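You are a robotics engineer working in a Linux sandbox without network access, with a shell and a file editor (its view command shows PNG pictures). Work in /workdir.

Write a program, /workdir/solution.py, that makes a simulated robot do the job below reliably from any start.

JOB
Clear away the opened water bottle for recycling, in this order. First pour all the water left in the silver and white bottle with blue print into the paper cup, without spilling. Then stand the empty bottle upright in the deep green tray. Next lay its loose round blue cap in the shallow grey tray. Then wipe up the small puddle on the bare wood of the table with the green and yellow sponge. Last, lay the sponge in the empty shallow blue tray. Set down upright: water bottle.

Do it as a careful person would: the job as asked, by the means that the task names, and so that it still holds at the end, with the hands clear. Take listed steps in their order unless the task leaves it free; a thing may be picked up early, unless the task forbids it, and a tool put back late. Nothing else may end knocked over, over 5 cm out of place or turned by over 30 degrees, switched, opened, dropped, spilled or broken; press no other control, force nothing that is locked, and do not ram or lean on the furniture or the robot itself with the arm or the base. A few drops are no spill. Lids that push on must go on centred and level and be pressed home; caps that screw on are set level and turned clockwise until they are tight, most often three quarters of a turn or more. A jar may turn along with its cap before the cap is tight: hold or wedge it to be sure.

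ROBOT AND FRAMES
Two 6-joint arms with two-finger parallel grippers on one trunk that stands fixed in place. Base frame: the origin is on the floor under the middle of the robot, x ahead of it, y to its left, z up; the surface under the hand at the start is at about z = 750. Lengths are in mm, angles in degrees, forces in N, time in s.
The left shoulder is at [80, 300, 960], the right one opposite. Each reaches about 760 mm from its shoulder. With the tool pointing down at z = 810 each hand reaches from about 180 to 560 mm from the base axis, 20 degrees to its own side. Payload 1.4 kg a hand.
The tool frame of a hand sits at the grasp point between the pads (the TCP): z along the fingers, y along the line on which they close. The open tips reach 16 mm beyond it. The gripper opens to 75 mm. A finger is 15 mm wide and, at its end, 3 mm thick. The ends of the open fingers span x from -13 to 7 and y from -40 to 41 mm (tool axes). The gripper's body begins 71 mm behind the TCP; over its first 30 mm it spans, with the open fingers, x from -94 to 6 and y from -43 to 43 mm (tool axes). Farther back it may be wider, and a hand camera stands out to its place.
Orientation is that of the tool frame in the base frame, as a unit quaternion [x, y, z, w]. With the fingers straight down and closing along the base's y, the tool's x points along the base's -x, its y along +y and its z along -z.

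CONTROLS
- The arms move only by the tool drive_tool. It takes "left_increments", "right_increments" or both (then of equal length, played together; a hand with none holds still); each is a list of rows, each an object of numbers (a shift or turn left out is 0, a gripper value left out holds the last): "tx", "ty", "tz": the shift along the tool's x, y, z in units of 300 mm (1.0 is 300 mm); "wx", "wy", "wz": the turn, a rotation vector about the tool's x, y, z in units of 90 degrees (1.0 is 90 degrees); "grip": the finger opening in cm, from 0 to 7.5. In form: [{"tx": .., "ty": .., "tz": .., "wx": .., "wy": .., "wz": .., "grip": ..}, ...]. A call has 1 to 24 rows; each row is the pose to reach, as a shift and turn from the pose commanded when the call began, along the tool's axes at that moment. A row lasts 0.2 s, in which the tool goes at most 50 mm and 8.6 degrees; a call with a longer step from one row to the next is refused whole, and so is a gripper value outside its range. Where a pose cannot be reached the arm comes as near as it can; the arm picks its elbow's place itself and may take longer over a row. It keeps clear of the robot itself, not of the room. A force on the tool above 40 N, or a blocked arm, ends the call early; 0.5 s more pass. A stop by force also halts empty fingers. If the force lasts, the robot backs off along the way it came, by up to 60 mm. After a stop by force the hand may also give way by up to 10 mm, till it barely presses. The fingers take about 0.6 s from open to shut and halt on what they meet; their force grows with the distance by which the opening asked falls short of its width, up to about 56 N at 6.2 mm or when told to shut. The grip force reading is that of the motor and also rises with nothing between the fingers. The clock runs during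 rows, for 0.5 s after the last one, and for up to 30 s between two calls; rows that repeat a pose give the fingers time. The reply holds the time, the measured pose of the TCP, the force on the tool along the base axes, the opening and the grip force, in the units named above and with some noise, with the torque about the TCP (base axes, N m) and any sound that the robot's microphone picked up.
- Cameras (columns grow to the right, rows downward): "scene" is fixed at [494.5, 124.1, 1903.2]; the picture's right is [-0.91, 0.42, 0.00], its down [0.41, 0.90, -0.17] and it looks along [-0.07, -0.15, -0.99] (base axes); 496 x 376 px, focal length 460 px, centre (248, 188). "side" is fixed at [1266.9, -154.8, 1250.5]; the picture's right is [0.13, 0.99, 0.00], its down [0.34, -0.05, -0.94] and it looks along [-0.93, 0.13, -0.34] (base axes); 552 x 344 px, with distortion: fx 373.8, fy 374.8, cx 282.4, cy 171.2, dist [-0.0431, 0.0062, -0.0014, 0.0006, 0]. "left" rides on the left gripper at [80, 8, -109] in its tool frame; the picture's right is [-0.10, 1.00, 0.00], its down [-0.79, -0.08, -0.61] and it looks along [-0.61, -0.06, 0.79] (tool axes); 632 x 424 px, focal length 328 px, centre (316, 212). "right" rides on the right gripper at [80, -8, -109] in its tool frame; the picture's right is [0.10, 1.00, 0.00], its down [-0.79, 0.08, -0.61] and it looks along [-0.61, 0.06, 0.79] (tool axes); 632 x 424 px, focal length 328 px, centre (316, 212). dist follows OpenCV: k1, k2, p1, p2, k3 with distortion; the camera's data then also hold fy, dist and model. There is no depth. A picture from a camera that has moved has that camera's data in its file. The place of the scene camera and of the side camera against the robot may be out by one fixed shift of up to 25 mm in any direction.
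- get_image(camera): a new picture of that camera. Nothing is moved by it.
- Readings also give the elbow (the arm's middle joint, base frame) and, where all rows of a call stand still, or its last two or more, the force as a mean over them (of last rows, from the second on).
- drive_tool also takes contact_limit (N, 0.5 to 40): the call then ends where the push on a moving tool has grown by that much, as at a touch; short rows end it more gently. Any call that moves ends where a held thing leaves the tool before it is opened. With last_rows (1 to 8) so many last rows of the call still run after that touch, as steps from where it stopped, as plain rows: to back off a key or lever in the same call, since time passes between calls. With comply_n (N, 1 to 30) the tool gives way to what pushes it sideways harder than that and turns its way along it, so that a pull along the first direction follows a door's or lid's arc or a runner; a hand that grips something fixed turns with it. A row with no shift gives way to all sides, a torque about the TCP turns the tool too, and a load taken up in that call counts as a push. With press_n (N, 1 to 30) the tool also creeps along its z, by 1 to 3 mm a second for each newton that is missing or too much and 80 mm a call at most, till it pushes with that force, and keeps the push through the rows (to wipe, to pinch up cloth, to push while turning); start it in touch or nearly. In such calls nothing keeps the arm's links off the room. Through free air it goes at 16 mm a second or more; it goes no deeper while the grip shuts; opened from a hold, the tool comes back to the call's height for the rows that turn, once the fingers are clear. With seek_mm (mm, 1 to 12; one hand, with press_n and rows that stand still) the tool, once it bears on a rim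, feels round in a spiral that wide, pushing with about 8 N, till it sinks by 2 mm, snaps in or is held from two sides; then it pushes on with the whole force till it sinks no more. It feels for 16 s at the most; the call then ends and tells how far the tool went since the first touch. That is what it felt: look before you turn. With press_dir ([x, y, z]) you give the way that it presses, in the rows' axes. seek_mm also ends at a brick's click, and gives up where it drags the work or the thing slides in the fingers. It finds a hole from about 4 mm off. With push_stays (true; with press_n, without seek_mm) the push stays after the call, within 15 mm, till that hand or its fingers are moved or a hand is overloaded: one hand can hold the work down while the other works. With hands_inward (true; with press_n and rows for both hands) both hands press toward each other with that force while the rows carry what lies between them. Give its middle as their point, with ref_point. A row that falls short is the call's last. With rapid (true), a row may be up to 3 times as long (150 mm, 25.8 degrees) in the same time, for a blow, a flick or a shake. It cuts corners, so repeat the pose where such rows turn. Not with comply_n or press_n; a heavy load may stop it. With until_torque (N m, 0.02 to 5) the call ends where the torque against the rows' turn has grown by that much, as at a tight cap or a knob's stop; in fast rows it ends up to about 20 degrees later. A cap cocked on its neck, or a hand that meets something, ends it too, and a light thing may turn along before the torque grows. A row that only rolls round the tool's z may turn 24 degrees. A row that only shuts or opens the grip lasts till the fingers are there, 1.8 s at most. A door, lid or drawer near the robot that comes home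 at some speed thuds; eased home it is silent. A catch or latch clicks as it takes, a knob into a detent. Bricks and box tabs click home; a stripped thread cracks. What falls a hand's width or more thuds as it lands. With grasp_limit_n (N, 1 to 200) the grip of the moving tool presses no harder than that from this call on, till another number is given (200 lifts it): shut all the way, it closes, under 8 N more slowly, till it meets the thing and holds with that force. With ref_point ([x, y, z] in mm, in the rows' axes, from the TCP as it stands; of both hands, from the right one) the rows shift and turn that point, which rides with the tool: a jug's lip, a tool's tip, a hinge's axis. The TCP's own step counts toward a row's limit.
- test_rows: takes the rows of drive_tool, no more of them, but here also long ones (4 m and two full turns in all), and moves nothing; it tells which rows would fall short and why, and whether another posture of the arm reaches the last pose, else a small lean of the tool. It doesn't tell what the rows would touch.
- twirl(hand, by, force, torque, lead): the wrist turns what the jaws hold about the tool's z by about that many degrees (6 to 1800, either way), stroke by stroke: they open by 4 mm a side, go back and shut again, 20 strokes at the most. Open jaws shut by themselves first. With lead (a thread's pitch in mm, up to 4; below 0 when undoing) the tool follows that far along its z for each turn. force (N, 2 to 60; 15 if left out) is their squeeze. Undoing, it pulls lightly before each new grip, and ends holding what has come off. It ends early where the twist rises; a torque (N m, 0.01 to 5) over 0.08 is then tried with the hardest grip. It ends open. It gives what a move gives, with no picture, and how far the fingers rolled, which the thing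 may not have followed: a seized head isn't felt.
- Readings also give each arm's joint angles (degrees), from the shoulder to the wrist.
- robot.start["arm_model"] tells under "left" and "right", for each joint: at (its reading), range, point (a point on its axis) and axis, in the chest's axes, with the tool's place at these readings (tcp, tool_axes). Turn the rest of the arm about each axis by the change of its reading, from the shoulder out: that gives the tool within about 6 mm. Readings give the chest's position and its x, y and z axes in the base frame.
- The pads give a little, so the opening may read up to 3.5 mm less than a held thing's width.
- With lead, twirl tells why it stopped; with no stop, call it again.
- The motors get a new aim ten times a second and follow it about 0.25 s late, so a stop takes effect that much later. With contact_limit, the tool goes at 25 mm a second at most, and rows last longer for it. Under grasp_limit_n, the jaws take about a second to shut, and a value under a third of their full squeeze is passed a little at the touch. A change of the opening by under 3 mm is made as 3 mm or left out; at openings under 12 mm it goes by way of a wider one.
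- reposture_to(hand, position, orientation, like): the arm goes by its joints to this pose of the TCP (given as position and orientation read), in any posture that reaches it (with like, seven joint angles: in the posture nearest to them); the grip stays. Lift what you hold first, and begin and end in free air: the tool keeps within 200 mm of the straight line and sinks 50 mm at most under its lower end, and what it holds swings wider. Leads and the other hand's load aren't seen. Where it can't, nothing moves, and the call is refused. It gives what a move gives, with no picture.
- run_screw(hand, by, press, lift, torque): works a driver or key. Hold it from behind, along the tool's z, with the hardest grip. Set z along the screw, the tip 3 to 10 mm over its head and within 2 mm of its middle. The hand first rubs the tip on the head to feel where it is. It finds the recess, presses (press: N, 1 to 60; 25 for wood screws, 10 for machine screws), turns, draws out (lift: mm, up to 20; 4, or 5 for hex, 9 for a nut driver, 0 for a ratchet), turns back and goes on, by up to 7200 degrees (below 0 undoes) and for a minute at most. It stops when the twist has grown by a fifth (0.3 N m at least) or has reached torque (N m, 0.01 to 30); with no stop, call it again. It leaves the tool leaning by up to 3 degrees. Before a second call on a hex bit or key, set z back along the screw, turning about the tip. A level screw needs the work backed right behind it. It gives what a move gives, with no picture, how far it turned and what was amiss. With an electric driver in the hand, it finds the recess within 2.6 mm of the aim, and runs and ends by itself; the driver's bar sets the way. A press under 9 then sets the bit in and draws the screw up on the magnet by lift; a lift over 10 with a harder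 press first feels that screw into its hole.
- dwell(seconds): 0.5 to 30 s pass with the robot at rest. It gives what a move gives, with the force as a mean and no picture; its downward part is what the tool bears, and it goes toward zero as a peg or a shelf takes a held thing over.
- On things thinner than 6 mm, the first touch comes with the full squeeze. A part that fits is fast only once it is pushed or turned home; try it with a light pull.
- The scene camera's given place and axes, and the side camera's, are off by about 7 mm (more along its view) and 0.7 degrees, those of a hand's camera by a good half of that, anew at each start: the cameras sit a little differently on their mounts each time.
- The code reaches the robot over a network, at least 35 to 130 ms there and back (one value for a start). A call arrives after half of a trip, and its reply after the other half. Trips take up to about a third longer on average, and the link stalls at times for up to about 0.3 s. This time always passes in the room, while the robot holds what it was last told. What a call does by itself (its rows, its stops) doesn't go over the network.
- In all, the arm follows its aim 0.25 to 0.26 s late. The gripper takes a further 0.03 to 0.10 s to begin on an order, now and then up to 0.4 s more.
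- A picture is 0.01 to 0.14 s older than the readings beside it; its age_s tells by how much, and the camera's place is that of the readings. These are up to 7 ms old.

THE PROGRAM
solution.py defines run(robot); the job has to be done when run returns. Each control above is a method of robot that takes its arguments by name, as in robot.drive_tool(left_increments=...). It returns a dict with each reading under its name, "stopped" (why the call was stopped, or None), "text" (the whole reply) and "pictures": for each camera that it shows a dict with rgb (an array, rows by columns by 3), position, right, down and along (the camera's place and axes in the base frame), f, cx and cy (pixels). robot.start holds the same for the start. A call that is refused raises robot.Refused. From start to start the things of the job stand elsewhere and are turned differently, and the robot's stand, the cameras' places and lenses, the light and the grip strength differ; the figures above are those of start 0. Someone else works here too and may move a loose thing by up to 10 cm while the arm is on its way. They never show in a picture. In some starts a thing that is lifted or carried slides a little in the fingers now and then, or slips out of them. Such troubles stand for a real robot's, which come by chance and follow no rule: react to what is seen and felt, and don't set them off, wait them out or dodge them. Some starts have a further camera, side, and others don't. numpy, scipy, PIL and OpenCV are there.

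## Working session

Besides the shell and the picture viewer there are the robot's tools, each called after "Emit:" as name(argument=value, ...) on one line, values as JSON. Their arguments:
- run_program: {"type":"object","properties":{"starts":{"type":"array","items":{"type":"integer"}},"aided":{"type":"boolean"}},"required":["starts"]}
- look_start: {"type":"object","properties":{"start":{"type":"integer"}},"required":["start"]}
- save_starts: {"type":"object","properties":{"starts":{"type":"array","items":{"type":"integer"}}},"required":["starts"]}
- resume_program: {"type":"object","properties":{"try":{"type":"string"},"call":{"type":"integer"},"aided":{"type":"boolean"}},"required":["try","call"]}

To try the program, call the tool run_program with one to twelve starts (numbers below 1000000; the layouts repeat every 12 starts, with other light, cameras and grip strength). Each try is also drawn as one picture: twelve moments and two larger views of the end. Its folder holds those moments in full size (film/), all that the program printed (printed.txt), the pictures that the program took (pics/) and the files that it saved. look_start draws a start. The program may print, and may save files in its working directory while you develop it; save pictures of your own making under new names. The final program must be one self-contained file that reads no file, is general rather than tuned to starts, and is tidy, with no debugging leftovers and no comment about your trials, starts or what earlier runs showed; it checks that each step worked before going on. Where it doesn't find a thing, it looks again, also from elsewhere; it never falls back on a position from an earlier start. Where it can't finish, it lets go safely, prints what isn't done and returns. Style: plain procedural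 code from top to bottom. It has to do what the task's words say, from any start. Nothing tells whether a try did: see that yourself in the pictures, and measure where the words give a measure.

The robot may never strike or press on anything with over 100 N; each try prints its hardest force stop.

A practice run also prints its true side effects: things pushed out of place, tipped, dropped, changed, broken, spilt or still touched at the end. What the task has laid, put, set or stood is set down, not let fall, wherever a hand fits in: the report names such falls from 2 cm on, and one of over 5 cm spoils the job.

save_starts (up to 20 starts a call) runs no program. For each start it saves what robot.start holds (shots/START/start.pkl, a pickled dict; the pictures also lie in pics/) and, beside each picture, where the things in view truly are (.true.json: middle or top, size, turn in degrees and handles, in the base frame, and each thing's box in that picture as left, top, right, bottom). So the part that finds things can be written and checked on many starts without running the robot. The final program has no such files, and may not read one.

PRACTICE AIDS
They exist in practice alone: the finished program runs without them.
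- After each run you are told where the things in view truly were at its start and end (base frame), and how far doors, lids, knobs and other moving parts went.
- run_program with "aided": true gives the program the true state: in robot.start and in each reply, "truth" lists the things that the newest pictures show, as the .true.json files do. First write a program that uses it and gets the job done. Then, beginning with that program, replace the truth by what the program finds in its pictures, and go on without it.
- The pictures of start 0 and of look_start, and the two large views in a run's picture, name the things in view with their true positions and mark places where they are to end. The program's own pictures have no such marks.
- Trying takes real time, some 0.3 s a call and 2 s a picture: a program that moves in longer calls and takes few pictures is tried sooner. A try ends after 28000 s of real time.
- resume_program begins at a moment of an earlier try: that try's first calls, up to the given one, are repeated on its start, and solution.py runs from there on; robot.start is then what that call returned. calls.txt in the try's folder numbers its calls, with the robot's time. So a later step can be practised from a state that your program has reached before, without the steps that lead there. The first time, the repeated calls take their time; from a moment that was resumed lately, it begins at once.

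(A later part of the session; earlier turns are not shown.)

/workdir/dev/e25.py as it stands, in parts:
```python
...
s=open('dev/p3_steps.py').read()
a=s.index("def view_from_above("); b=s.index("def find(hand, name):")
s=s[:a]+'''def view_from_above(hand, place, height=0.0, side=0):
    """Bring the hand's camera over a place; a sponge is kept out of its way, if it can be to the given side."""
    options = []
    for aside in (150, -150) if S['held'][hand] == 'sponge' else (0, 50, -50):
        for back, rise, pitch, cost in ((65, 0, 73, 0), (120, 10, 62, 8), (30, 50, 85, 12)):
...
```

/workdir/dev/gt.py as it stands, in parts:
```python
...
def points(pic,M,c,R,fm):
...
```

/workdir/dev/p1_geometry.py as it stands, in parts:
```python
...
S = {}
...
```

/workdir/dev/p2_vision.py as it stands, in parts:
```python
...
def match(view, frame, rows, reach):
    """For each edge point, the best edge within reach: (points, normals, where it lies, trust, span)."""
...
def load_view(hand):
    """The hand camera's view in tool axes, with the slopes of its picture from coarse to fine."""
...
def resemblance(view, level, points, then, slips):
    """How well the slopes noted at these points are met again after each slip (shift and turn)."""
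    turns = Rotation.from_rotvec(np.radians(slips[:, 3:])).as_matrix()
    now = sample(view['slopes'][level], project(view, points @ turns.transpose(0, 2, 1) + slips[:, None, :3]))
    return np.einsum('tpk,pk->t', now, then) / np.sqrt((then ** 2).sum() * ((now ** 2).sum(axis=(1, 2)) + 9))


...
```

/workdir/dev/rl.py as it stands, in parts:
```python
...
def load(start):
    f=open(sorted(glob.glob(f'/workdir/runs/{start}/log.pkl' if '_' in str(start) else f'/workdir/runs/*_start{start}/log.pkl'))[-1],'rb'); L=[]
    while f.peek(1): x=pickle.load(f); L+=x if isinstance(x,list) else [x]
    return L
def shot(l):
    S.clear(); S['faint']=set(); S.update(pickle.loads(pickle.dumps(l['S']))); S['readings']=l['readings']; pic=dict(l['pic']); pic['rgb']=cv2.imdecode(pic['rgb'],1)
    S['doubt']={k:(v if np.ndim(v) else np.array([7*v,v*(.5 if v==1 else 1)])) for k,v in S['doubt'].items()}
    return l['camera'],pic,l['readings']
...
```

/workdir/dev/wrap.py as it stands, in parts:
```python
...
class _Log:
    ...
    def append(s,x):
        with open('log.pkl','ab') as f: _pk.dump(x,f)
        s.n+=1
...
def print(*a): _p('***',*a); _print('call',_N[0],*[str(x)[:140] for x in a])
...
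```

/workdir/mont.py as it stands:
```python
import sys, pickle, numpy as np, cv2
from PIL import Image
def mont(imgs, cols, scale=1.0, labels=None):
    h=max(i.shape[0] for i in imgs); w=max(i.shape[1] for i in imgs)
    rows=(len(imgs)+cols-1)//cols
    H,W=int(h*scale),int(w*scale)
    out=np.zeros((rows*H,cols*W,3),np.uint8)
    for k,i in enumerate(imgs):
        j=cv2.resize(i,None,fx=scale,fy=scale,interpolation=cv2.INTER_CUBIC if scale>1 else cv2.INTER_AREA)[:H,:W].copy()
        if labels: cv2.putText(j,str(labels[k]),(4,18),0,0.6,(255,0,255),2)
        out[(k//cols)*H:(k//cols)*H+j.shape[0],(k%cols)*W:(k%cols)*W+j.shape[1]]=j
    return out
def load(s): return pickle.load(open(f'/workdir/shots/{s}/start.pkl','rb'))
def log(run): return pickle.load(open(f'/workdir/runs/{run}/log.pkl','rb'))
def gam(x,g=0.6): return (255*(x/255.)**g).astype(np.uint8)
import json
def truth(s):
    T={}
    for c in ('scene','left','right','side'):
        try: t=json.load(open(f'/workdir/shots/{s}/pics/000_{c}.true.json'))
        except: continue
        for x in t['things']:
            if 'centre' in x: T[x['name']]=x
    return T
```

Emit:
run_program(starts=[602,305,102,406])

```text
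start 602: the program ran to its end; ended at 468 s after 356 calls; force stops 0; side effects: none; picture: runs/021_start602/film.png
truly, at the start (base frame, mm): water can middle [547.0, 147.0, 840.0], turned 50.0 degrees; paper cup middle [507.0, -10.0, 806.0], turned 90.0 degrees; green dice tray top [447.0, 283.0, 752.0], turned 178.0 degrees; water can cap middle [360.0, -50.0, 758.0], turned -90.0 degrees; grey plate tray top [540.0, -250.0, 752.0], turned 0.0 degrees; sponge middle [374.0, -151.0, 766.0]; blue card tray top [379.0, -327.0, 752.0], turned -88.0 degrees; blue card tray middle [379.0, -327.0, 755.0], turned -178.0 degrees; green dice tray middle [447.0, 283.0, 764.0], turned 88.0 degrees; grey plate tray middle [540.0, -250.0, 756.0], turned -90.0 degrees; laminated guide board middle [657.0, 380.0, 752.0], turned 180.0 degrees; white charging plug middle [661.0, -385.0, 754.0], turned 90.0 degrees; round power plug middle [660.0, -185.0, 755.0], turned 90.0 degrees; chip card reader middle [650.0, -466.0, 771.0], turned -180.0 degrees; touchscreen wallet side button middle [631.0, -57.0, 757.0], slid to -0.0 (shut 0.0, open 0.0); black touchscreen wallet middle [666.0, -87.0, 756.0], turned -169.0 degrees
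truly, at the end (base frame, mm): water can middle [455.0, 277.0, 842.0], turned 52.0 degrees; paper cup middle [507.0, -10.0, 806.0], turned 90.0 degrees; green dice tray top [447.0, 283.0, 752.0], turned 178.0 degrees; water can cap middle [541.0, -248.0, 760.0], turned -95.0 degrees; grey plate tray top [540.0, -250.0, 752.0], turned 0.0 degrees; sponge middle [378.0, -331.0, 768.0]; blue card tray top [379.0, -331.0, 752.0], turned -88.0 degrees; spray bottle trigger middle [360.0, -688.0, 975.0], turned to -0.0 degrees (shut 0.0, open 20.0); spray bottle middle [360.0, -725.0, 885.0], turned -90.0 degrees; blue card tray middle [379.0, -331.0, 755.0], turned -178.0 degrees; green dice tray middle [447.0, 283.0, 764.0], turned 88.0 degrees
truly, parts that move: touchscreen wallet side button slides from 0 (shut) to 0 (open) mm: -0 at the start, -0 to -0 on the way, -0 at the end; spray bottle trigger turns from 0 (shut) to 20 (open) degrees: -0 at the start, -0 to -0 on the way, -0 at the end; cased miner fan turns from 0 (shut) to 360 (open) degrees: 0 at the start, 0 to 0 on the way, 0 at the end
call 48 pour: the bottle slipped out of the fingers
call 86 pour: the bottle slipped out of the fingers
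call 355 All done.

start 305: the program ran to its end; ended at 397 s after 303 calls; force stops 0; side effects: none; picture: runs/021_start305/film.png
truly, at the start (base frame, mm): water can middle [421.0, 177.0, 840.0], turned -29.0 degrees; paper cup middle [553.0, -1.0, 806.0], turned 1.0 degrees; green dice tray top [438.0, 396.0, 752.0], turned 45.0 degrees; water can cap middle [410.0, -50.0, 758.0], turned -90.0 degrees; grey plate tray top [600.0, -264.0, 752.0], turned 96.0 degrees; sponge middle [454.0, -245.0, 766.0]; blue card tray top [557.0, -401.0, 752.0], turned 88.0 degrees; green dice tray middle [438.0, 396.0, 764.0], turned -45.0 degrees; blue card tray middle [557.0, -401.0, 755.0], turned -2.0 degrees; grey plate tray middle [600.0, -264.0, 756.0], turned 6.0 degrees; laminated guide board middle [707.0, 380.0, 752.0], turned 180.0 degrees; white charging plug middle [711.0, -385.0, 754.0], turned 90.0 degrees; round power plug middle [710.0, -185.0, 755.0], turned 90.0 degrees; chip card reader middle [700.0, -466.0, 771.0], turned -180.0 degrees; spray bottle trigger middle [410.0, -688.0, 975.0], turned to -0.0 degrees (shut 0.0, open 20.0); rubber stamp middle [660.0, -580.0, 790.0], turned -90.0 degrees
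truly, at the end (base frame, mm): water can middle [441.0, 396.0, 842.0], turned 64.0 degrees; paper cup middle [553.0, -1.0, 806.0], turned 1.0 degrees; green dice tray top [438.0, 396.0, 752.0], turned 45.0 degrees; water can cap middle [599.0, -264.0, 760.0], turned -93.0 degrees; grey plate tray top [600.0, -264.0, 752.0], turned 96.0 degrees; sponge middle [557.0, -405.0, 768.0]; blue card tray top [557.0, -405.0, 752.0], turned 89.0 degrees; spray bottle trigger middle [410.0, -688.0, 975.0], turned to -0.0 degrees (shut 0.0, open 20.0); spray bottle middle [410.0, -725.0, 885.0], turned -90.0 degrees; green dice tray middle [438.0, 396.0, 764.0], turned -45.0 degrees
truly, parts that move: spray bottle trigger turns from 0 (shut) to 20 (open) degrees: -0 at the start, -0 to -0 on the way, -0 at the end; cased miner fan turns from 0 (shut) to 360 (open) degrees: 0 at the start, 0 to 0 on the way, 0 at the end
call 302 All done.

start 102: the program ran to its end; ended at 342 s after 281 calls; force stops 0; side effects: none; picture: runs/021_start102/film.png
truly, at the start (base frame, mm): water can middle [449.0, 90.0, 840.0], turned 64.0 degrees; paper cup middle [599.0, 23.0, 806.0], turned -50.0 degrees; green dice tray top [456.0, 302.0, 752.0], turned -177.0 degrees; water can cap middle [410.0, -100.0, 758.0], turned -90.0 degrees; grey plate tray top [594.0, -363.0, 752.0], turned 100.0 degrees; sponge middle [445.0, -260.0, 766.0]; blue card tray top [446.0, -433.0, 752.0], turned -144.0 degrees; green dice tray middle [456.0, 302.0, 764.0], turned 93.0 degrees; blue card tray middle [446.0, -433.0, 755.0], turned 127.0 degrees; grey plate tray middle [594.0, -363.0, 756.0], turned 10.0 degrees; laminated guide board middle [707.0, 330.0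, 752.0], turned 180.0 degrees; round power plug middle [710.0, -235.0, 755.0], turned 90.0 degrees; white charging plug middle [711.0, -435.0, 754.0], turned 90.0 degrees; black touchscreen wallet middle [716.0, -137.0, 756.0], turned -169.0 degrees; chip card reader middle [700.0, -516.0, 771.0], turned -180.0 degrees; steel punching block middle [730.0, 520.0, 761.0], turned 180.0 degrees
truly, at the end (base frame, mm): water can middle [462.0, 294.0, 842.0], turned 108.0 degrees; paper cup middle [599.0, 23.0, 806.0], turned -50.0 degrees; green dice tray top [456.0, 302.0, 752.0], turned -177.0 degrees; water can cap middle [593.0, -364.0, 760.0], turned -125.0 degrees; grey plate tray top [594.0, -363.0, 752.0], turned 100.0 degrees; sponge middle [450.0, -431.0, 768.0]; blue card tray top [448.0, -432.0, 752.0], turned -144.0 degrees; spray bottle trigger middle [410.0, -738.0, 975.0], turned to -0.0 degrees (shut 0.0, open 20.0); blue card tray middle [448.0, -432.0, 755.0], turned 126.0 degrees; spray bottle middle [410.0, -775.0, 885.0], turned -90.0 degrees; green dice tray middle [456.0, 302.0, 764.0], turned 93.0 degrees
truly, parts that move: spray bottle trigger turns from 0 (shut) to 20 (open) degrees: -0 at the start, -0 to -0 on the way, -0 at the end; cased miner fan turns from 0 (shut) to 360 (open) degrees: 0 at the start, 0 to 0 on the way, 0 at the end; centre punch tip slides from 0 (shut) to 12 (open) mm: -0 at the start, -0 to -0 on the way, -0 at the end
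call 280 All done.

start 406: the program ran to its end; ended at 406 s after 324 calls; force stops 0; side effects: none; picture: runs/021_start406/film.png
truly, at the start (base frame, mm): water can middle [555.0, 178.0, 840.0], turned 90.0 degrees; paper cup middle [499.0, 67.0, 806.0], turned -18.0 degrees; green dice tray top [439.0, 357.0, 752.0], turned 99.0 degrees; water can cap middle [410.0, 0.0, 758.0], turned -90.0 degrees; grey plate tray top [590.0, -200.0, 752.0], turned 0.0 degrees; sponge middle [405.0, -127.0, 766.0]; blue card tray top [449.0, -270.0, 752.0], turned 68.0 degrees; blue card tray middle [449.0, -270.0, 755.0], turned -22.0 degrees; green dice tray middle [439.0, 357.0, 764.0], turned 9.0 degrees; grey plate tray middle [590.0, -200.0, 756.0], turned -90.0 degrees; white charging plug middle [711.0, -335.0, 754.0], turned 90.0 degrees; chip card reader middle [700.0, -416.0, 771.0], turned -180.0 degrees; spray bottle trigger middle [410.0, -638.0, 975.0], turned to -0.0 degrees (shut 0.0, open 20.0); laminated guide board middle [707.0, 430.0, 752.0], turned 180.0 degrees; rubber stamp middle [660.0, -530.0, 790.0], turned -90.0 degrees; round power plug middle [710.0, -135.0, 755.0], turned 90.0 degrees
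truly, at the end (base frame, mm): water can middle [443.0, 354.0, 842.0], turned 158.0 degrees; paper cup middle [499.0, 67.0, 806.0], turned -18.0 degrees; green dice tray top [439.0, 357.0, 752.0], turned 99.0 degrees; water can cap middle [590.0, -201.0, 760.0], turned -121.0 degrees; grey plate tray top [590.0, -200.0, 752.0], turned 0.0 degrees; sponge middle [448.0, -268.0, 768.0]; blue card tray top [449.0, -268.0, 752.0], turned 68.0 degrees; spray bottle trigger middle [410.0, -638.0, 975.0], turned to -0.0 degrees (shut 0.0, open 20.0); spray bottle middle [410.0, -675.0, 885.0], turned -90.0 degrees; green dice tray middle [439.0, 357.0, 764.0], turned 9.0 degrees; blue card tray middle [449.0, -268.0, 755.0], turned -22.0 degrees
truly, parts that move: spray bottle trigger turns from 0 (shut) to 20 (open) degrees: -0 at the start, -0 to -0 on the way, -0 at the end; touchscreen wallet side button slides from 0 (shut) to 0 (open) mm: -0 at the start, -0 to -0 on the way, -0 at the end; cased miner fan turns from 0 (shut) to 360 (open) degrees: 0 at the start, 0 to 0 on the way, 0 at the end
call 55 pour: the bottle has shifted too far in the fingers
call 323 All done.
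```

```bash
cd /workdir; grep -n "grip\|load\|\*\*\*\|!\| pour left\|fetch left\|withdraw\|put_aside\|pour/travel" runs/021_start602/dev.txt | cut -c1-210 | head -40; echo; grep -n "grip\|load\|\*\*\*\|!\| pour left\|fetch left\|withdraw\|put_aside\|pour/travel" runs/021_start406/dev.txt | cut -c1-210 | head -40
```

```text
38: grip 40 left 0 -> 60.3 55.6
39: go 42 pour/fetch left 8 t 50.3 at [534.9 135.9 886. ] err [ -6.1   3.5 -24.1] 3.5 F [-2.0, 1.2, -4.6] w 60.3 56.5
40:  load 17 pour/fetch/check_load bottle True 0.86 [0. 0. 0.] [0. 0. 0.]
42: go 45 pour/travel right 22 t 57.3 at [ 388.7 -258.5  986.7] err [-4.6 -2.8  1.7] 0.8 F [-3.5, 0.0, -0.8] w 75.0 0.1
44:   ! 47 left stopped in row 6 (left hand): the held thing left the tool; the commanded pose is now the measured one
45: grip 48 left 75.0 -> 74.8 0.2
46: go 48 pour left 8 t 61.3 at [537.3 134.1 955.2] err [  2.   -2.1 -21.9] 2.1 F [0.3, -0.1, 0.2] w 74.8 0.2
47:*** pour: the bottle slipped out of the fingers
82: grip 83 left 0 -> 60.9 56.3
83: grip 86 left 75.0 -> 75.0 0.0
84: go 86 pour/fetch left 8 t 97.9 at [545.  147.9 889.9] err [ -5.2   1.8 -19.5] 3.1 F [0.6, 0.4, -3.5] w 75.0 0.0
85:*** pour: the bottle slipped out of the fingers
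86: go 87 withdraw left 5 t 99.5 at [502.9 134.4 921.7] err [ 8.2 -2.6 12.3] 2.6 F [7.3, -3.9, -2.2] w 75.0 0.0
112: grip 113 left 0 -> 60.3 55.9
113: go 115 pour/fetch left 8 t 129.3 at [531.8 155.  892. ] err [ -6.    3.5 -17.2] 2.5 F [0.1, -0.5, -4.6] w 60.3 56.4
114:  load 39 pour/fetch/check_load bottle True 0.78 [0. 0. 0.] [0. 0. 0.]
116: go 118 pour/travel right 1 t 132.7 at [ 393.5 -257.7  983.9] err [ 0.1 -1.5 -1.1] 0.5 F [-0.8, -0.6, -0.6] w 75.0 0.0
118: go 120 pour left 7 t 135.2 at [531.6 154.3 974.3] err [-0.4 -0.6 -1.8] 0.2 F [1.2, -0.8, -6.2] w 60.3 55.9
119: go 122 pour/travel left 27 t 142.0 at [533.7  65.4 989.3] err [ 1.   0.3 13.2] 1.6 F [-5.3, 0.1, -1.5] w 60.3 55.8
120:  load 42 pour/check_load bottle True 0.75 [0. 0. 0.] [0. 0. 0.]
121: go 124 pour left 2 t 143.9 at [533.6  64.8 978.5] err [ 0.9 -0.3  2.4] 0.3 F [-1.1, -1.2, -0.7] w 60.3 55.3
123:  load 44 pour/check_load bottle True 0.73 [0. 0. 0.] [0. 0. 0.]
124: go 127 pour left 9 t 148.4 at [533.5  69.3 937.2] err [0.1 1.6 0.7] 0.7 F [-8.7, 2.2, -3.1] w 60.3 56.9
126:  load 46 pour/check_load bottle True 0.75 [0. 0. 0.] [0. 0. 0.]
127: go 130 pour left 10 t 152.9 at [531.4  64.4 905.2] err [-1.   0.1 -1. ] 0.4 F [-5.1, 2.4, -1.9] w 60.3 56.4
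129:  load 48 pour/check_load bottle True 0.7 [0. 0. 0.] [0. 0. 0.]
130: go 133 pour left 10 t 157.4 at [532.8  63.3 903.6] err [ 0.1 -1.8  0.6] 0.4 F [-7.2, 5.1, -2.0] w 60.3 56.3
132:  load 50 pour/check_load bottle True 0.7 [0. 0. 0.] [0. 0. 0.]
133: go 136 pour left 10 t 161.7 at [532.9  64.1 900. ] err [ 0.6  0.3 -0.9] 0.4 F [-4.4, 3.2, -1.1] w 60.3 56.5
134:  load 51 pour/check_load bottle True 0.74 [0. 0. 0.] [0. 0. 0.]
135: go 138 pour left 10 t 165.4 at [532.5  63.  903.5] err [ 0.3 -0.6  0.3] 0.2 F [-2.0, 2.3, 0.3] w 60.3 56.5
136:  load 52 pour/check_load bottle True 0.74 [0. 0. 0.] [0. 0. 0.]
137: go 140 pour left 10 t 169.0 at [533.4  64.1 909.5] err [ 1.  -0.1  0.1] 0.2 F [-3.3, 2.0, -1.0] w 60.3 55.8
138:  load 53 pour/check_load bottle True 0.74 [0. 0. 0.] [0. 0. 0.]
139: go 142 pour left 10 t 172.8 at [532.5  63.6 918. ] err [0.7 1.2 0.7] 0.5 F [-4.6, 5.2, -2.6] w 60.3 55.8
140:  load 54 pour/check_load bottle True 0.73 [0. 0. 0.] [0. 0. 0.]
141: go 144 pour left 10 t 176.5 at [533.6  56.4 931.9] err [ 3.4 -0.6  5.6] 0.9 F [2.0, -2.4, 0.7] w 59.8 53.4
142:  load 55 pour/check_load bottle True 0.66 [-0.2 -0.2 -0.1] [0.2 0.5 0. ]
143: go 146 pour left 10 t 180.4 at [527.1  47.1 936.9] err [-0.1 -1.1  0.1] 0.4 F [0.3, -1.4, -1.3] w 59.8 53.1
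144:  load 56 pour/check_load bottle True 0.69 [-0.2 -0.4 -0.1] [0.5 0.3 0.1]

42: grip 44 left 0 -> 60.8 59.7
43: go 46 pour/fetch left 8 t 50.0 at [554.5 153.2 887.7] err [ -7.5   1.1 -23.1] 3.4 F [0.7, 0.1, -4.2] w 60.8 59.8
44:  load 18 pour/fetch/check_load bottle True 0.85 [0. 0. 0.] [0. 0. 0.]
46: go 49 pour/travel right 22 t 57.3 at [ 395.7 -188.5  985.2] err [ 0.  -5.7  0.2] 1.3 F [-2.9, -0.6, -1.1] w 75.1 0.1
48: go 51 pour left 8 t 60.0 at [552.7 153.6 975.9] err [-2.3  0.6 -1.9] 0.2 F [-1.4, 0.5, -3.9] w 60.1 56.7
49: go 52 pour/travel left 13 t 63.3 at [533.8 136.7 990.1] err [ 1.2 -1.7 12.3] 1.9 F [-4.8, -1.5, -2.1] w 59.8 53.8
50:  load 21 pour/check_load bottle False 0.23 [0. 0. 0.] [0. 0. 0.]
51:  load 22 pour/check_load bottle False 0.22 [0. 0. 0.] [0. 0. 0.]
52: go 55 pour left 1 t 66.0 at [532.1 138.3 994.6] err [-0.5 -0.1  0.8] 0.5 F [-7.8, -1.1, -3.2] w 59.8 54.0
53:*** pour: the bottle has shifted too far in the fingers
54:  load 23 withdraw bottle False 0.19 [0. 0. 0.] [0. 0. 0.]
55:  load 24 withdraw bottle False 0.21 [0. 0. 0.] [0. 0. 0.]
56: go 58 withdraw/put_aside/travel left 13 t 71.4 at [563.6 153.3 949.1] err [  1.5   0.9 -10.9] 2.2 F [4.2, -0.1, -2.3] w 59.8 53.6
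57: go 59 withdraw/put_aside/bear_down left 1 t 72.2 at [562.5 151.9 946.6] err [ 0.4 -0.4  2.5] 0.2 F [2.7, -0.3, -0.5] w 59.8 53.5
58: go 60 withdraw/put_aside/bear_down left 1 t 73.0 at [562.5 152.9 947.1] err [0.4 0.6 5.5] 0.7 F [2.2, -0.6, 0.7] w 59.8 52.9
59: go 61 withdraw/put_aside/bear_down left 1 t 73.9 at [562.3 151.8 946. ] err [ 0.2 -0.5  3.9] 0.6 F [-0.8, 0.6, 0.2] w 59.8 54.3
60: go 62 withdraw/put_aside/bear_down left 1 t 74.7 at [561.8 152.1 945.2] err [-0.5  0.3 -5.8] 0.3 F [0.4, -0.3, -1.2] w 59.8 53.6
61: grip 63 left 75.0 -> 74.7 0.0
62: go 64 withdraw/put_aside/release/creep left 1 t 76.8 at [560.3 153.4 955. ] err [ 4.8 -1.5  7.1] 1.2 F [3.9, -0.3, 0.5] w 74.7 0.0
63: go 65 withdraw/put_aside/release/creep left 2 t 77.8 at [549.4 156.3 952.7] err [ 0.3 -1.9  2.7] 0.6 F [4.4, -0.5, -3.1] w 74.7 0.0
64: go 66 withdraw/put_aside/release/creep left 1 t 78.6 at [543.  162.9 950.1] err [ 0.4  1.4 -2. ] 0.3 F [3.3, -1.7, -2.1] w 74.7 0.1
65: go 67 withdraw/put_aside/release/creep left 1 t 79.4 at [536.4 164.1 957.6] err [ 0.2 -0.7  3.3] 0.3 F [3.3, -1.4, -2.2] w 74.7 0.2
66: go 68 withdraw/put_aside/release left 8 t 81.7 at [486.2 190.5 974. ] err [1.3 0.4 1.5] 0.4 F [3.4, -0.8, 0.1] w 74.7 0.0
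67: grip 69 left 75.0 -> 74.7 0.1
93: grip 95 left 0 -> 60.3 60.0
94: go 97 pour/fetch left 8 t 110.0 at [553.4 152.4 884.8] err [ -7.2   1.4 -25. ] 3.6 F [-0.2, 0.3, -3.8] w 60.3 60.1
95:  load 33 pour/fetch/check_load bottle True 0.82 [0. 0. 0.] [0. 0. 0.]
97: go 100 pour/travel right 1 t 112.5 at [ 398.8 -184.7  983.2] err [ 3.1 -0.9 -1.8] 0.2 F [3.6, 1.2, 1.3] w 75.1 0.0
99: go 102 pour left 8 t 115.0 at [550.  152.8 976. ] err [-3.5  0.5 -0.8] 0.0 F [-1.3, 1.4, -5.6] w 60.3 59.7
100: go 103 pour/travel left 13 t 118.3 at [534.7 137.3 989.5] err [ 2.4 -0.9 12.8] 1.9 F [-3.2, -1.6, 0.6] w 60.3 60.1
101:  load 36 pour/check_load bottle True 0.82 [0. 0. 0.] [0. 0. 0.]
102: go 105 pour left 2 t 120.2 at [533.  138.2 977.3] err [ 0.7 -0.1  0.5] 0.4 F [-2.0, -1.3, -1.0] w 60.3 59.9
104:  load 38 pour/check_load bottle True 0.8 [0. 0. 0.] [0. 0. 0.]
105: go 108 pour left 9 t 123.9 at [534.  141.5 938.7] err [1.  0.9 1.7] 0.8 F [-0.7, 0.7, -1.2] w 60.3 59.9
107:  load 40 pour/check_load bottle True 0.77 [-0.1  0.1 -0. ] [ 0.1  0.1 -0.1]
108: go 111 pour left 10 t 128.0 at [530.8 136.4 909.2] err [-1.2 -0.7  2.7] 0.4 F [0.7, 0.8, 0.4] w 60.3 60.6
110:  load 42 pour/check_load bottle True 0.77 [0. 0. 0.] [0. 0. 0.]
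111: go 114 pour left 10 t 132.3 at [531.7 137.9 902.9] err [-0.5  0.  -0.3] 0.3 F [-1.1, 1.0, 0.5] w 60.3 59.8
113:  load 44 pour/check_load bottle True 0.77 [0. 0. 0.] [0. 0. 0.]
114: go 117 pour left 10 t 136.4 at [530.4 136.8 896.4] err [-1.5  0.3 -4.6] 0.4 F [-2.6, 1.7, -0.9] w 60.3 59.9
```

```bash
cd /workdir; cat > dev/tbear.py <<'E'
import glob,re,sys,numpy as np
for f in sorted(sum([glob.glob(p+'/dev.txt') for p in sys.argv[1:]],[])):
    seq=[];prev=None
    for l in open(f):
        m=re.match(r' go (\d+) (\S*) (\w+) \d+ t \S+ at \[(.*?)\] err \[(.*?)\] \S+ F \[(.*?)\]',l)
        if not m: continue
        z=float(m[4].split()[2]); e=float(m[5].split()[2]); fz=float(m[6].split(',')[2])
        if 'bear_down' in m[2]:
            if not seq: seq=[prev]; who=m[2]; r=np.hypot(float(m[4].split()[0])-60,abs(float(m[4].split()[1]))-300)
            seq.append((z,e,fz))
        else:
            if seq:
                print(f.split('/')[-2][:3]+f.split('/')[-2][9:],who[:5],f'r{r:.0f} z{seq[0][0]:.0f} e{seq[0][1]:.0f} |',' '.join(f'{a[0]-b[0]:.0f}' for a,b in zip(seq,seq[1:])),f'| {seq[-1][0]:.0f} then {z:.0f} F',' '.join(f'{s[2]:.0f}' for s in seq[-5:])); seq=[]
            prev=(z,e,fz)
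E
./py dev/tbear.py 'runs/01[1-9]*' 'runs/02*'
```

```text
011120 clear r557 z955 e-5 | 5 6 4 5 5 4 4 8 3 6 4 6 6 4 6 4 5 5 5 4 1 -0 0 -0 | 854 then 846 F -1 3 2 5 1
011121 stand r443 z908 e-4 | 3 6 5 6 6 5 4 5 5 6 5 1 0 0 -1 | 852 then 843 F 3 3 6 5 -2
011122 stand r401 z910 e-1 | 5 6 4 5 5 6 5 5 4 5 6 4 -0 0 -0 | 850 then 845 F 2 3 4 4 -3
011123 stand r433 z902 e-9 | -1 6 4 5 5 5 5 4 6 5 6 2 0 -0 -0 | 850 then 843 F 4 4 4 3 -2
011124 stand r404 z915 e2 | 8 5 2 6 2 7 6 5 5 4 7 3 4 -0 0 0 | 850 then 844 F 3 2 4 5 -4
011125 stand r392 z936 e4 | 4 5 4 6 5 5 6 5 5 5 4 6 5 -0 0 0 0 | 871 then 862 F 3 3 5 0 -2
011126 pour/ r425 z895 e-15 | -2 6 4 2 0 0 -0 | 885 then 889 F 3 1 2 0 -3
011126 stand r375 z899 e-12 | -3 6 6 6 4 5 6 5 4 5 1 0 0 -1 | 854 then 847 F 1 3 5 4 -4
011127 stand r392 z916 e3 | 4 4 7 4 5 4 5 5 4 5 6 4 6 -0 0 0 -0 | 851 then 842 F 4 6 2 10 -2
011128 stand r484 z916 e4 | 8 4 6 1 4 7 7 5 4 5 5 5 5 -0 0 0 0 | 850 then 838 F 2 3 2 2 -0
011129 stand r407 z911 e-0 | 6 5 5 5 6 6 4 4 6 5 5 5 1 0 0 -1 | 848 then 839 F 4 5 3 5 -1
011130 pour/ r515 z889 e-20 | -29 0 -0 -0 | 918 then 901 F -4 0 0 -2 -3
011130 stand r381 z912 e1 | 6 4 4 4 6 3 6 4 6 6 5 4 5 -0 -0 0 0 | 848 then 842 F 3 5 2 -2 0
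012200 stand r511 z936 e4 | 9 7 2 0 6 10 3 1 4 6 5 6 4 1 -0 0 -0 | 872 then 860 F 2 3 4 4 1
012201 stand r418 z916 e5 | 6 5 4 5 4 6 5 4 6 5 4 6 4 2 0 0 -1 | 848 then 841 F 5 6 5 4 -3
012202 stand r407 z916 e4 | 6 4 5 6 4 6 5 5 5 4 5 5 5 -0 0 0 -0 | 850 then 843 F 3 2 5 2 -1
012203 stand r390 z918 e6 | 5 4 6 5 5 5 5 5 5 5 6 5 5 3 -0 0 -0 | 850 then 843 F 3 6 6 5 -2
012204 stand r474 z909 e-2 | -1 3 8 3 4 6 5 5 5 6 5 5 6 0 0 0 -0 | 851 then 840 F 3 3 4 5 -1
012205 stand r431 z914 e6 | 6 6 5 5 6 5 6 3 5 5 5 5 5 0 0 0 -0 | 848 then 838 F 2 4 3 2 -2
012206 stand r382 z913 e2 | 4 6 4 6 5 5 6 4 8 4 6 2 4 -0 0 1 -1 | 850 then 839 F 3 3 3 6 -1
012207 stand r416 z913 e2 | -2 6 6 3 6 5 5 4 6 5 5 5 5 4 -0 0 -0 | 850 then 844 F 3 1 4 -0 -3
012208 stand r406 z917 e4 | 5 6 6 4 6 5 6 6 5 4 4 3 6 1 -0 -0 0 | 850 then 841 F 2 4 3 3 -3
012209 stand r409 z914 e1 | 4 6 5 5 5 5 6 4 5 4 6 4 4 -0 0 -0 | 851 then 846 F 3 5 7 4 -3
012210 stand r389 z913 e0 | -1 5 5 6 5 6 4 6 6 4 6 5 1 0 0 -1 | 857 then 850 F 3 4 5 5 -2
012211 stand r382 z915 e3 | 4 3 6 5 4 5 5 4 5 6 5 6 5 -0 0 0 -0 | 850 then 842 F 3 4 6 3 -2
012211 clear r321 z820 e9 | 7 5 3 5 4 5 6 3 3 2 2 1 1 -1 | 774 then 772 F 8 9 11 15 11
014300 stand r516 z917 e6 | 4 6 5 5 5 6 4 6 4 6 5 6 5 1 0 -0 -0 | 850 then 840 F 3 3 4 5 -1
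014301 stand r430 z911 e-1 | -2 3 6 7 6 4 5 6 5 4 6 6 4 0 0 0 -0 | 852 then 845 F 3 4 0 5 -1
014302 stand r372 z911 e-0 | -2 6 6 6 5 5 4 5 6 6 5 6 4 1 0 0 -0 | 850 then 844 F 5 4 6 4 -2
014303 stand r433 z910 e-1 | 2 3 5 3 4 6 5 6 3 5 6 4 6 2 -0 0 -0 | 850 then 844 F 2 3 1 5 -1
014304 stand r367 z913 e3 | 9 6 1 4 6 5 4 6 4 5 6 6 3 -0 0 0 | 848 then 844 F 1 2 5 -2 -2
014305 pour/ r373 z896 e-14 | -1 5 4 5 7 1 -0 -0 0 | 876 then 875 F 1 2 4 -1 -3
014305 stand r378 z917 e5 | 5 3 7 6 4 4 7 3 8 3 6 6 5 1 0 0 -0 | 851 then 842 F 4 2 4 3 -4
014306 stand r396 z912 e2 | 4 6 4 5 6 6 5 5 5 5 6 2 0 0 -1 | 855 then 848 F 2 4 6 5 -2
014307 stand r353 z914 e2 | 5 3 7 4 5 5 6 6 5 4 6 5 3 0 0 -1 | 850 then 845 F 2 4 2 7 -1
014308 stand r465 z909 e-1 | -3 4 6 5 4 5 5 5 6 4 4 5 7 1 -0 0 -0 | 850 then 840 F 0 4 4 3 -2
014309 stand r429 z916 e4 | 4 6 5 6 6 4 6 4 5 5 4 6 6 1 -0 0 -0 | 849 then 841 F 5 3 5 3 -4
014310 stand r400 z911 e-1 | 4 6 4 6 6 4 3 6 4 6 5 5 2 -0 0 0 | 851 then 843 F 4 6 2 2 -3
014311 stand r402 z915 e4 | 3 7 4 6 4 5 5 4 5 5 5 6 4 2 0 0 -0 | 850 then 841 F 6 0 5 2 -2
016402 stand r388 z910 e-1 | -1 4 4 6 5 5 4 5 6 5 5 5 3 0 0 -1 | 853 then 847 F 2 2 5 8 -2
016404 stand r488 z916 e4 | 6 5 4 5 6 4 5 7 4 6 4 6 3 -0 0 -0 | 851 then 843 F 1 3 3 3 0
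016404 clear r348 z804 e-7 | 3 0 5 6 4 4 5 2 3 1 1 1 -0 | 769 then 766 F 8 9 11 13 10
016405 stand r391 z913 e3 | 4 5 6 4 4 6 5 4 6 6 3 5 4 0 0 0 -1 | 850 then 839 F 1 6 5 6 -3
016410 stand r379 z911 e-1 | 3 4 5 6 5 4 5 5 6 5 5 5 0 0 0 -1 | 854 then 846 F 3 5 4 3 -3
018404 stand r488 z916 e4 | 3 6 5 4 6 5 5 6 4 5 7 5 5 -0 0 0 -0 | 851 then 839 F 3 4 4 1 -2
018410 stand r378 z910 e-2 | -1 4 5 5 6 4 5 7 3 5 6 5 4 0 0 0 -0 | 850 then 840 F 4 4 3 5 -1
018500 stand r489 z917 e6 | 5 6 5 6 4 5 5 4 5 6 6 5 4 0 -0 0 -0 | 850 then 840 F 2 4 4 4 -2
018501 stand r411 z916 e6 | 4 6 5 5 5 4 6 5 4 4 7 7 4 3 0 0 -1 | 848 then 840 F 3 3 3 5 -2
018502 stand r432 z934 e2 | 5 6 4 4 5 5 6 5 5 4 6 5 3 -0 0 -0 | 872 then 866 F 2 4 -1 4 -2
018503 stand r378 z916 e5 | 3 7 6 5 4 6 4 5 5 5 4 8 4 0 0 0 0 | 848 then 841 F 3 6 3 -0 -3
018504 stand r468 z903 e-9 | -5 6 8 4 4 5 5 6 6 4 5 6 0 0 -0 -0 | 851 then 841 F 3 5 5 5 0
018505 stand r423 z913 e3 | 4 6 6 4 5 6 4 5 6 5 5 5 3 0 0 -1 | 849 then 844 F 2 4 4 6 -2
018506 stand r373 z914 e3 | 4 5 6 6 6 4 4 6 6 2 6 4 5 0 0 0 -0 | 849 then 840 F 4 6 5 4 -3
018507 stand r426 z912 e1 | 2 5 4 4 4 4 6 5 4 5 6 4 6 3 -0 0 -0 | 850 then 842 F 4 3 5 2 -1
018508 stand r393 z913 e4 | 4 6 4 5 5 7 4 4 5 6 4 4 6 3 -0 0 0 | 845 then 840 F 4 3 4 2 -3
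018509 stand r390 z919 e6 | 8 2 4 6 4 5 5 5 6 6 4 5 6 3 -0 0 -0 | 850 then 845 F 3 6 6 4 -1
019401 stand r414 z917 e5 | 6 6 3 5 5 5 5 5 5 5 4 6 5 2 -0 0 -0 | 849 then 841 F 1 1 6 2 -1
019509 stand r394 z918 e5 | 6 4 5 4 5 4 5 5 5 7 4 6 4 0 0 0 -0 | 853 then 845 F 4 1 4 7 -1
020600 stand r479 z917 e6 | 6 8 1 6 5 5 6 5 5 4 6 4 5 -0 0 0 -0 | 851 then 837 F 4 4 6 6 -2
020601 stand r433 z914 e2 | 5 5 6 6 4 5 5 5 6 5 5 5 4 0 0 -0 | 850 then 845 F 2 4 5 4 -4
020602 pour/ r516 z936 e-2 | -20 | 956 then 1003 F -4 2
020603 stand r399 z910 e-0 | -0 5 5 5 5 6 4 5 5 5 5 6 5 2 0 0 -0 | 848 then 840 F 3 5 4 6 1
020604 stand r401 z916 e4 | 8 5 3 4 6 5 4 6 6 4 5 6 6 2 0 0 0 | 847 then 842 F 3 3 5 2 -2
020605 stand r381 z916 e5 | 5 5 5 5 6 3 6 5 4 6 5 6 4 1 -0 0 -0 | 850 then 840 F 4 6 -0 6 -2
020606 stand r421 z912 e-1 | -2 6 7 3 5 5 6 3 5 6 5 6 2 0 -0 -0 | 855 then 848 F 2 2 4 3 -4
020607 stand r385 z918 e5 | 5 7 4 6 4 6 5 5 4 5 5 5 6 0 0 0 -0 | 850 then 843 F 4 3 8 2 -2
020608 stand r487 z909 e-2 | -4 4 8 6 2 3 7 5 6 3 5 5 5 3 -0 0 -0 | 850 then 840 F 2 5 5 5 -1
020609 stand r439 z918 e5 | 7 3 5 6 4 5 6 4 5 6 5 4 5 -0 -0 0 -0 | 852 then 843 F 5 5 0 3 -3
020610 stand r371 z916 e3 | 5 4 6 5 5 4 5 6 4 5 5 5 4 0 0 0 -0 | 852 then 844 F 3 6 2 6 -1
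020611 stand r361 z916 e5 | 5 5 5 5 4 6 4 5 4 6 4 4 5 2 -0 0 -0 | 849 then 841 F 3 3 5 5 -1
021102 stand r441 z912 e2 | -1 3 6 4 5 5 6 6 4 5 6 4 5 0 0 0 -0 | 854 then 844 F 4 5 2 1 -1
021305 stand r377 z916 e4 | 5 5 5 5 4 6 4 6 6 4 5 6 4 -0 0 -0 | 851 then 844 F 2 2 5 2 -5
021406 withd r524 z949 e-11 | 2 -0 1 1 | 945 then 955 F -2 -0 1 0 -1
021406 stand r385 z913 e2 | 7 5 6 4 6 5 4 5 5 6 5 5 1 0 0 -1 | 851 then 842 F 2 4 1 3 -2
021602 stand r388 z912 e3 | 12 0 4 4 4 6 4 6 6 5 5 5 3 -0 0 -0 | 848 then 841 F 3 4 -0 0 -3
```

```bash
cd /workdir; rm -f pics/t.png; ./py dev/rl.py 3 0.66 021_start406:17,18,21,24,25,26; sed -n 69,76p runs/021_start406/dev.txt | cut -c1-200; sed -n 50,72p runs/021_start406/calls.txt | tr '\n' ';'; echo; grep -n -B12 -A8 "bear_down" runs/011_start130/dev.txt | head -34 | cut -c1-200
```

```text
  look 26 pour/fetch/find scene  -> bottl,cup,cap,spong,grey  
 go 72 pour/fetch/find/travel left 10 t 85.9 at [ 449.7  184.6 1006.1] err [-3.9  0.9  0.9] 0.4 F [-8.5, 2.5, -5.3] w 74.7 0.1
  look 27 pour/fetch/find left bottle -> bottl,cup,cap,grey   d [ 1.6 -1.   0.8] tilt [-0.1  0.4  0.4]
 go 74 pour/fetch/travel left 14 t 90.3 at [477.  194.1 883.2] err [3.4 0.2 2.5] 0.4 F [0.7, -0.3, 3.0] w 74.7 0.0
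  look 28 pour/fetch/stays left bottle -> bottl  d [-1.4 -1.9 -3.4] tilt [0.  0.5 0.4]
 go 76 pour/fetch/home_in/creep left 1 t 91.5 at [476.  190.8 871.3] err [-5.7  1.  -6.3] 1.0 F [-4.4, -0.5, 1.7] w 74.7 0.0
 go 77 pour/fetch/home_in/creep left 2 t 92.6 at [488.9 188.  879.1] err [1.1 0.7 3.6] 0.8 F [-2.4, 0.8, 0.9] w 74.7 0.1
 go 78 pour/fetch/home_in/creep left 1 t 93.4 at [493.8 185.5 873.6] err [-0.2  0.6  0.2] 0.3 F [-3.8, 1.0, 2.2] w 74.7 0.1
50 57.4 s get_image;51 60.0 s drive_tool;52 63.3 s drive_tool;53 63.4 s get_image;54 64.3 s get_image;55 66.0 s drive_tool;56 66.1 s get_image;57 67.1 s get_image;58 71.4 s drive_tool;59 72.2 s drive_tool;60 73.0 s drive_tool;61 73.9 s drive_tool;62 74.7 s drive_tool;63 75.9 s drive_tool;64 76.8 s drive_tool;65 77.8 s drive_tool;66 78.6 s drive_tool;67 79.4 s drive_tool;68 81.7 s drive_tool;69 82.7 s drive_tool;70 82.8 s get_image;71 83.1 s get_image;72 85.9 s drive_tool;
45- go 48 pour/fetch/creep left 1 t 47.3 at [555.  163.  850.8] err [ 1.8 -0.   1. ] 0.4 F [-0.1, 0.0, 1.2] w 75.0 0.0
46- go 49 pour/fetch/creep left 1 t 48.0 at [555.  162.4 851. ] err [ 1.8 -0.6  1.2] 0.4 F [0.0, 0.0, 0.1] w 75.0 0.0
47- go 50 pour/fetch/creep left 1 t 48.8 at [553.5 162.9 849.3] err [ 0.4 -0.1 -0.5] 0.1 F [2.0, -0.9, -2.0] w 75.0 0.0
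48- grip 51 left 0 -> 60.8 59.4
49- go 53 pour/fetch left 8 t 52.7 at [545.2 164.  889. ] err [ -8.1   1.6 -20.5] 3.4 F [0.0, 0.2, -4.3] w 60.8 59.8
50-*** DRILL pour/fetch bottle 0
51-  load 19 pour/fetch/check_load bottle False 0.23 [0. 0. 0.] [0. 0. 0.]
52-  load 20 pour/fetch/check_load bottle False 0.26 [0. 0. 0.] [0. 0. 0.]
53-*** pour: the bottle has shifted too far in the fingers
54-  look 21 pour/search scene cup -> cup,cap,spong,green,grey ,blue  
55-  load 22 pour/fetch bottle False 0.21 [0. 0. 0.] [0. 0. 0.]
56-  load 23 pour/fetch bottle False 0.21 [0. 0. 0.] [0. 0. 0.]
57: go 61 pour/fetch/put_aside/bear_down left 1 t 59.7 at [556.7 162.8 917.7] err [ 3.3 -0.1  4.7] 1.4 F [0.9, -0.9, 0.0] w 30.1 57.3
58: go 62 pour/fetch/put_aside/bear_down left 1 t 60.4 at [556.2 162.6 917.4] err [ 2.8 -0.2  4.7] 1.2 F [0.8, -1.0, 0.2] w 30.1 58.2
59: go 63 pour/fetch/put_aside/bear_down left 1 t 61.2 at [555.4 162.7 917.5] err [ 1.9 -0.1  5.1] 0.9 F [0.7, 0.0, -1.6] w 30.1 58.2
60: go 64 pour/fetch/put_aside/bear_down left 1 t 61.9 at [552.9 161.4 917.7] err [-2.5 -1.3 -4.9] 1.0 F [4.3, -1.3, -2.9] w 30.1 57.7
61- grip 65 left 75.0 -> 74.7 0.1
62- go 66 pour/fetch/put_aside/release/creep left 1 t 63.9 at [539.4 165.6 901.1] err [ -2.5  -0.6 -10.8] 1.7 F [4.0, -1.2, -2.3] w 74.7 0.0
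63- go 67 pour/fetch/put_aside/release/creep left 2 t 64.8 at [537.7 170.1 917.8] err [0.6 1.3 1. ] 0.4 F [3.9, -1.7, -2.0] w 74.7 0.1
64- go 68 pour/fetch/put_aside/release/creep left 1 t 65.5 at [531.1 171.2 922.3] err [-1.1 -0.2  0.4] 0.4 F [3.7, -2.1, -3.9] w 74.7 0.2
65- go 69 pour/fetch/put_aside/release/creep left 1 t 66.3 at [527.1 173.  927. ] err [-0.2 -1.   0.1] 0.3 F [3.1, -0.3, -2.6] w 74.7 0.2
66- go 70 pour/fetch/put_aside/release left 8 t 68.5 at [479.7 198.9 947.9] err [ 3.7 -0.1  2.5] 1.3 F [3.6, -2.1, -1.2] w 74.7 0.1
67- grip 71 left 75.0 -> 74.7 0.1
68-  look 24 pour/fetch/find scene  -> bottl,cup,cap,spong,green,grey ,blue   MOVED bottle[-26.4  13.5   0. ]
--
133- go 139 pour left 6 t 158.9 at [521.3 147.  910.6] err [ 1.1 -0.8  0.1] 0.6 F [1.5, 0.2, 0.9] w 59.8 57.2
134- go 140 pour/check_water/park/travel right 22 t 163.9 at [ 175.  -492.1 1020.5] err [ 4.9 -1.7  0.7] 1.3 F [0.9, 0.7, 0.5] w 75.0 0.1
135-  look 50 pour/check_water scene  -> cup,cap,spong,green,grey ,blue  
136-  tint None
137- go 143 pour/check_water/park/travel left 44 t 174.3 at [ 284.   681.9 1050.6] err [ 5.4  3.2 -7.6] 1.2 F [2.8, 6.0, 0.9] w 59.8 57.6
138-  look 51 pour/check_water scene  -> cup,cap,spong,green,grey ,blue  
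139-  tint 0.040822867
140-  load 52 stand_bottle/fetch bottle True 0.75 [-0.3 -0.4  0.6] [ 0.6 -1.   0.1]
141-  look 53 stand_bottle/search scene green tray -> cup,cap,spong,green,grey ,blue  
```

View /workdir/pics/t.png

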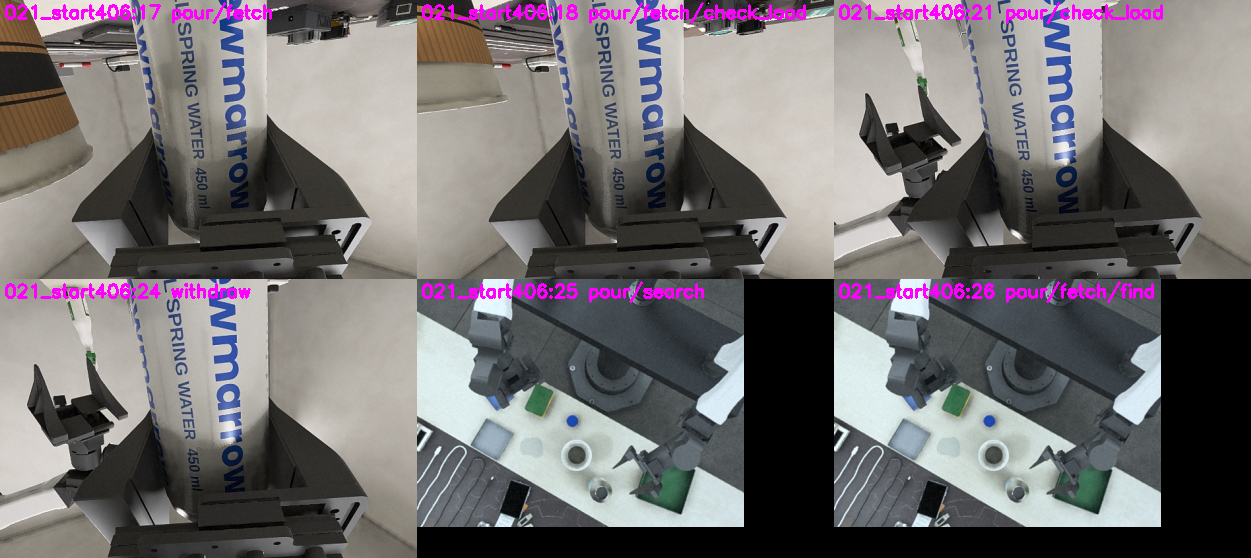

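```bash
cd /workdir; cat > dev/tslide.py <<'E'
from rl import *
import rl,time
G=vars(rl)
CASES=[('021_start406',21),('021_start406',24),('020_start602',17),('014_start305',17),('011_start126',18),('020_start606',41),('009_start101',17),('009_start102',19)]
def setup(l):
    s=shot(l); G['snap']=lambda c:s
if __name__=='__main__':
  for run,i in CASES:
    L=load(run); setup(L[i])
    view=load_view('left'); points,marks,(position,axes)=S['marks']['left']
    if len(marks)!=3 or marks[0].shape[1]!=4: print(run,'old marks'); continue
    rnd=np.random.default_rng(0)
    sl=rnd.uniform(-1,1,(150000,6))*[36,2,15,8,15,8]
    for level,sc in ((0,2),(0,1.5),(0,1),(1,1),(1,.6),(2,.4),(2,.3),(2,0)):
        a=np.concatenate([resemblance(view,level,points[::5],marks[level][::5],s) for s in np.array_split(sl,len(sl)//300)])
        o=np.argsort(-a); b=sl[o[:int(100*sc)+1]]; sl=np.vstack([b,rnd.choice(b,6000)+rnd.normal(0,sc,(6000,6))])
    print(run,i,a[o[0]].round(2),b[0],'axis',axes[2],len(points))
E
./py dev/tslide.py
```

```text
021_start406 21 0.73 [ 1.3  1.2 -3.4 -6.4 -1.3 -2.6] axis [-1.  -0.  -0.3] 1777
021_start406 24 0.73 [ 1.2  0.9 -3.4 -6.  -1.3 -2.4] axis [-1.  -0.  -0.3] 1777
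020_start602 17 0.53 [22.9  0.6  1.7  2.1 -1.5  2.7] axis [-1.   0.  -0.3] 1810
014_start305 17 0.37 [-2.7  1.8  2.2 -2.8  2.9 -1.8] axis [-1.  -0.  -0.3] 1458
011_start126 18 0.36 [33.9 -0.5 11.   1.1 -0.8  0.8] axis [-1.  -0.  -0.3] 1703
020_start606 41 0.71 [ 1.4  1.3 -3.6 -6.8 -1.4 -3.2] axis [-1.  -0.  -0.3] 1690Traceback (most recent call last):
  File "/workdir/dev/tslide.py", line 10, in <module>
    view=load_view('left'); points,marks,(position,axes)=S['marks']['left']
                                                         ~^^^^^^^^^
KeyError: 'marks'
```

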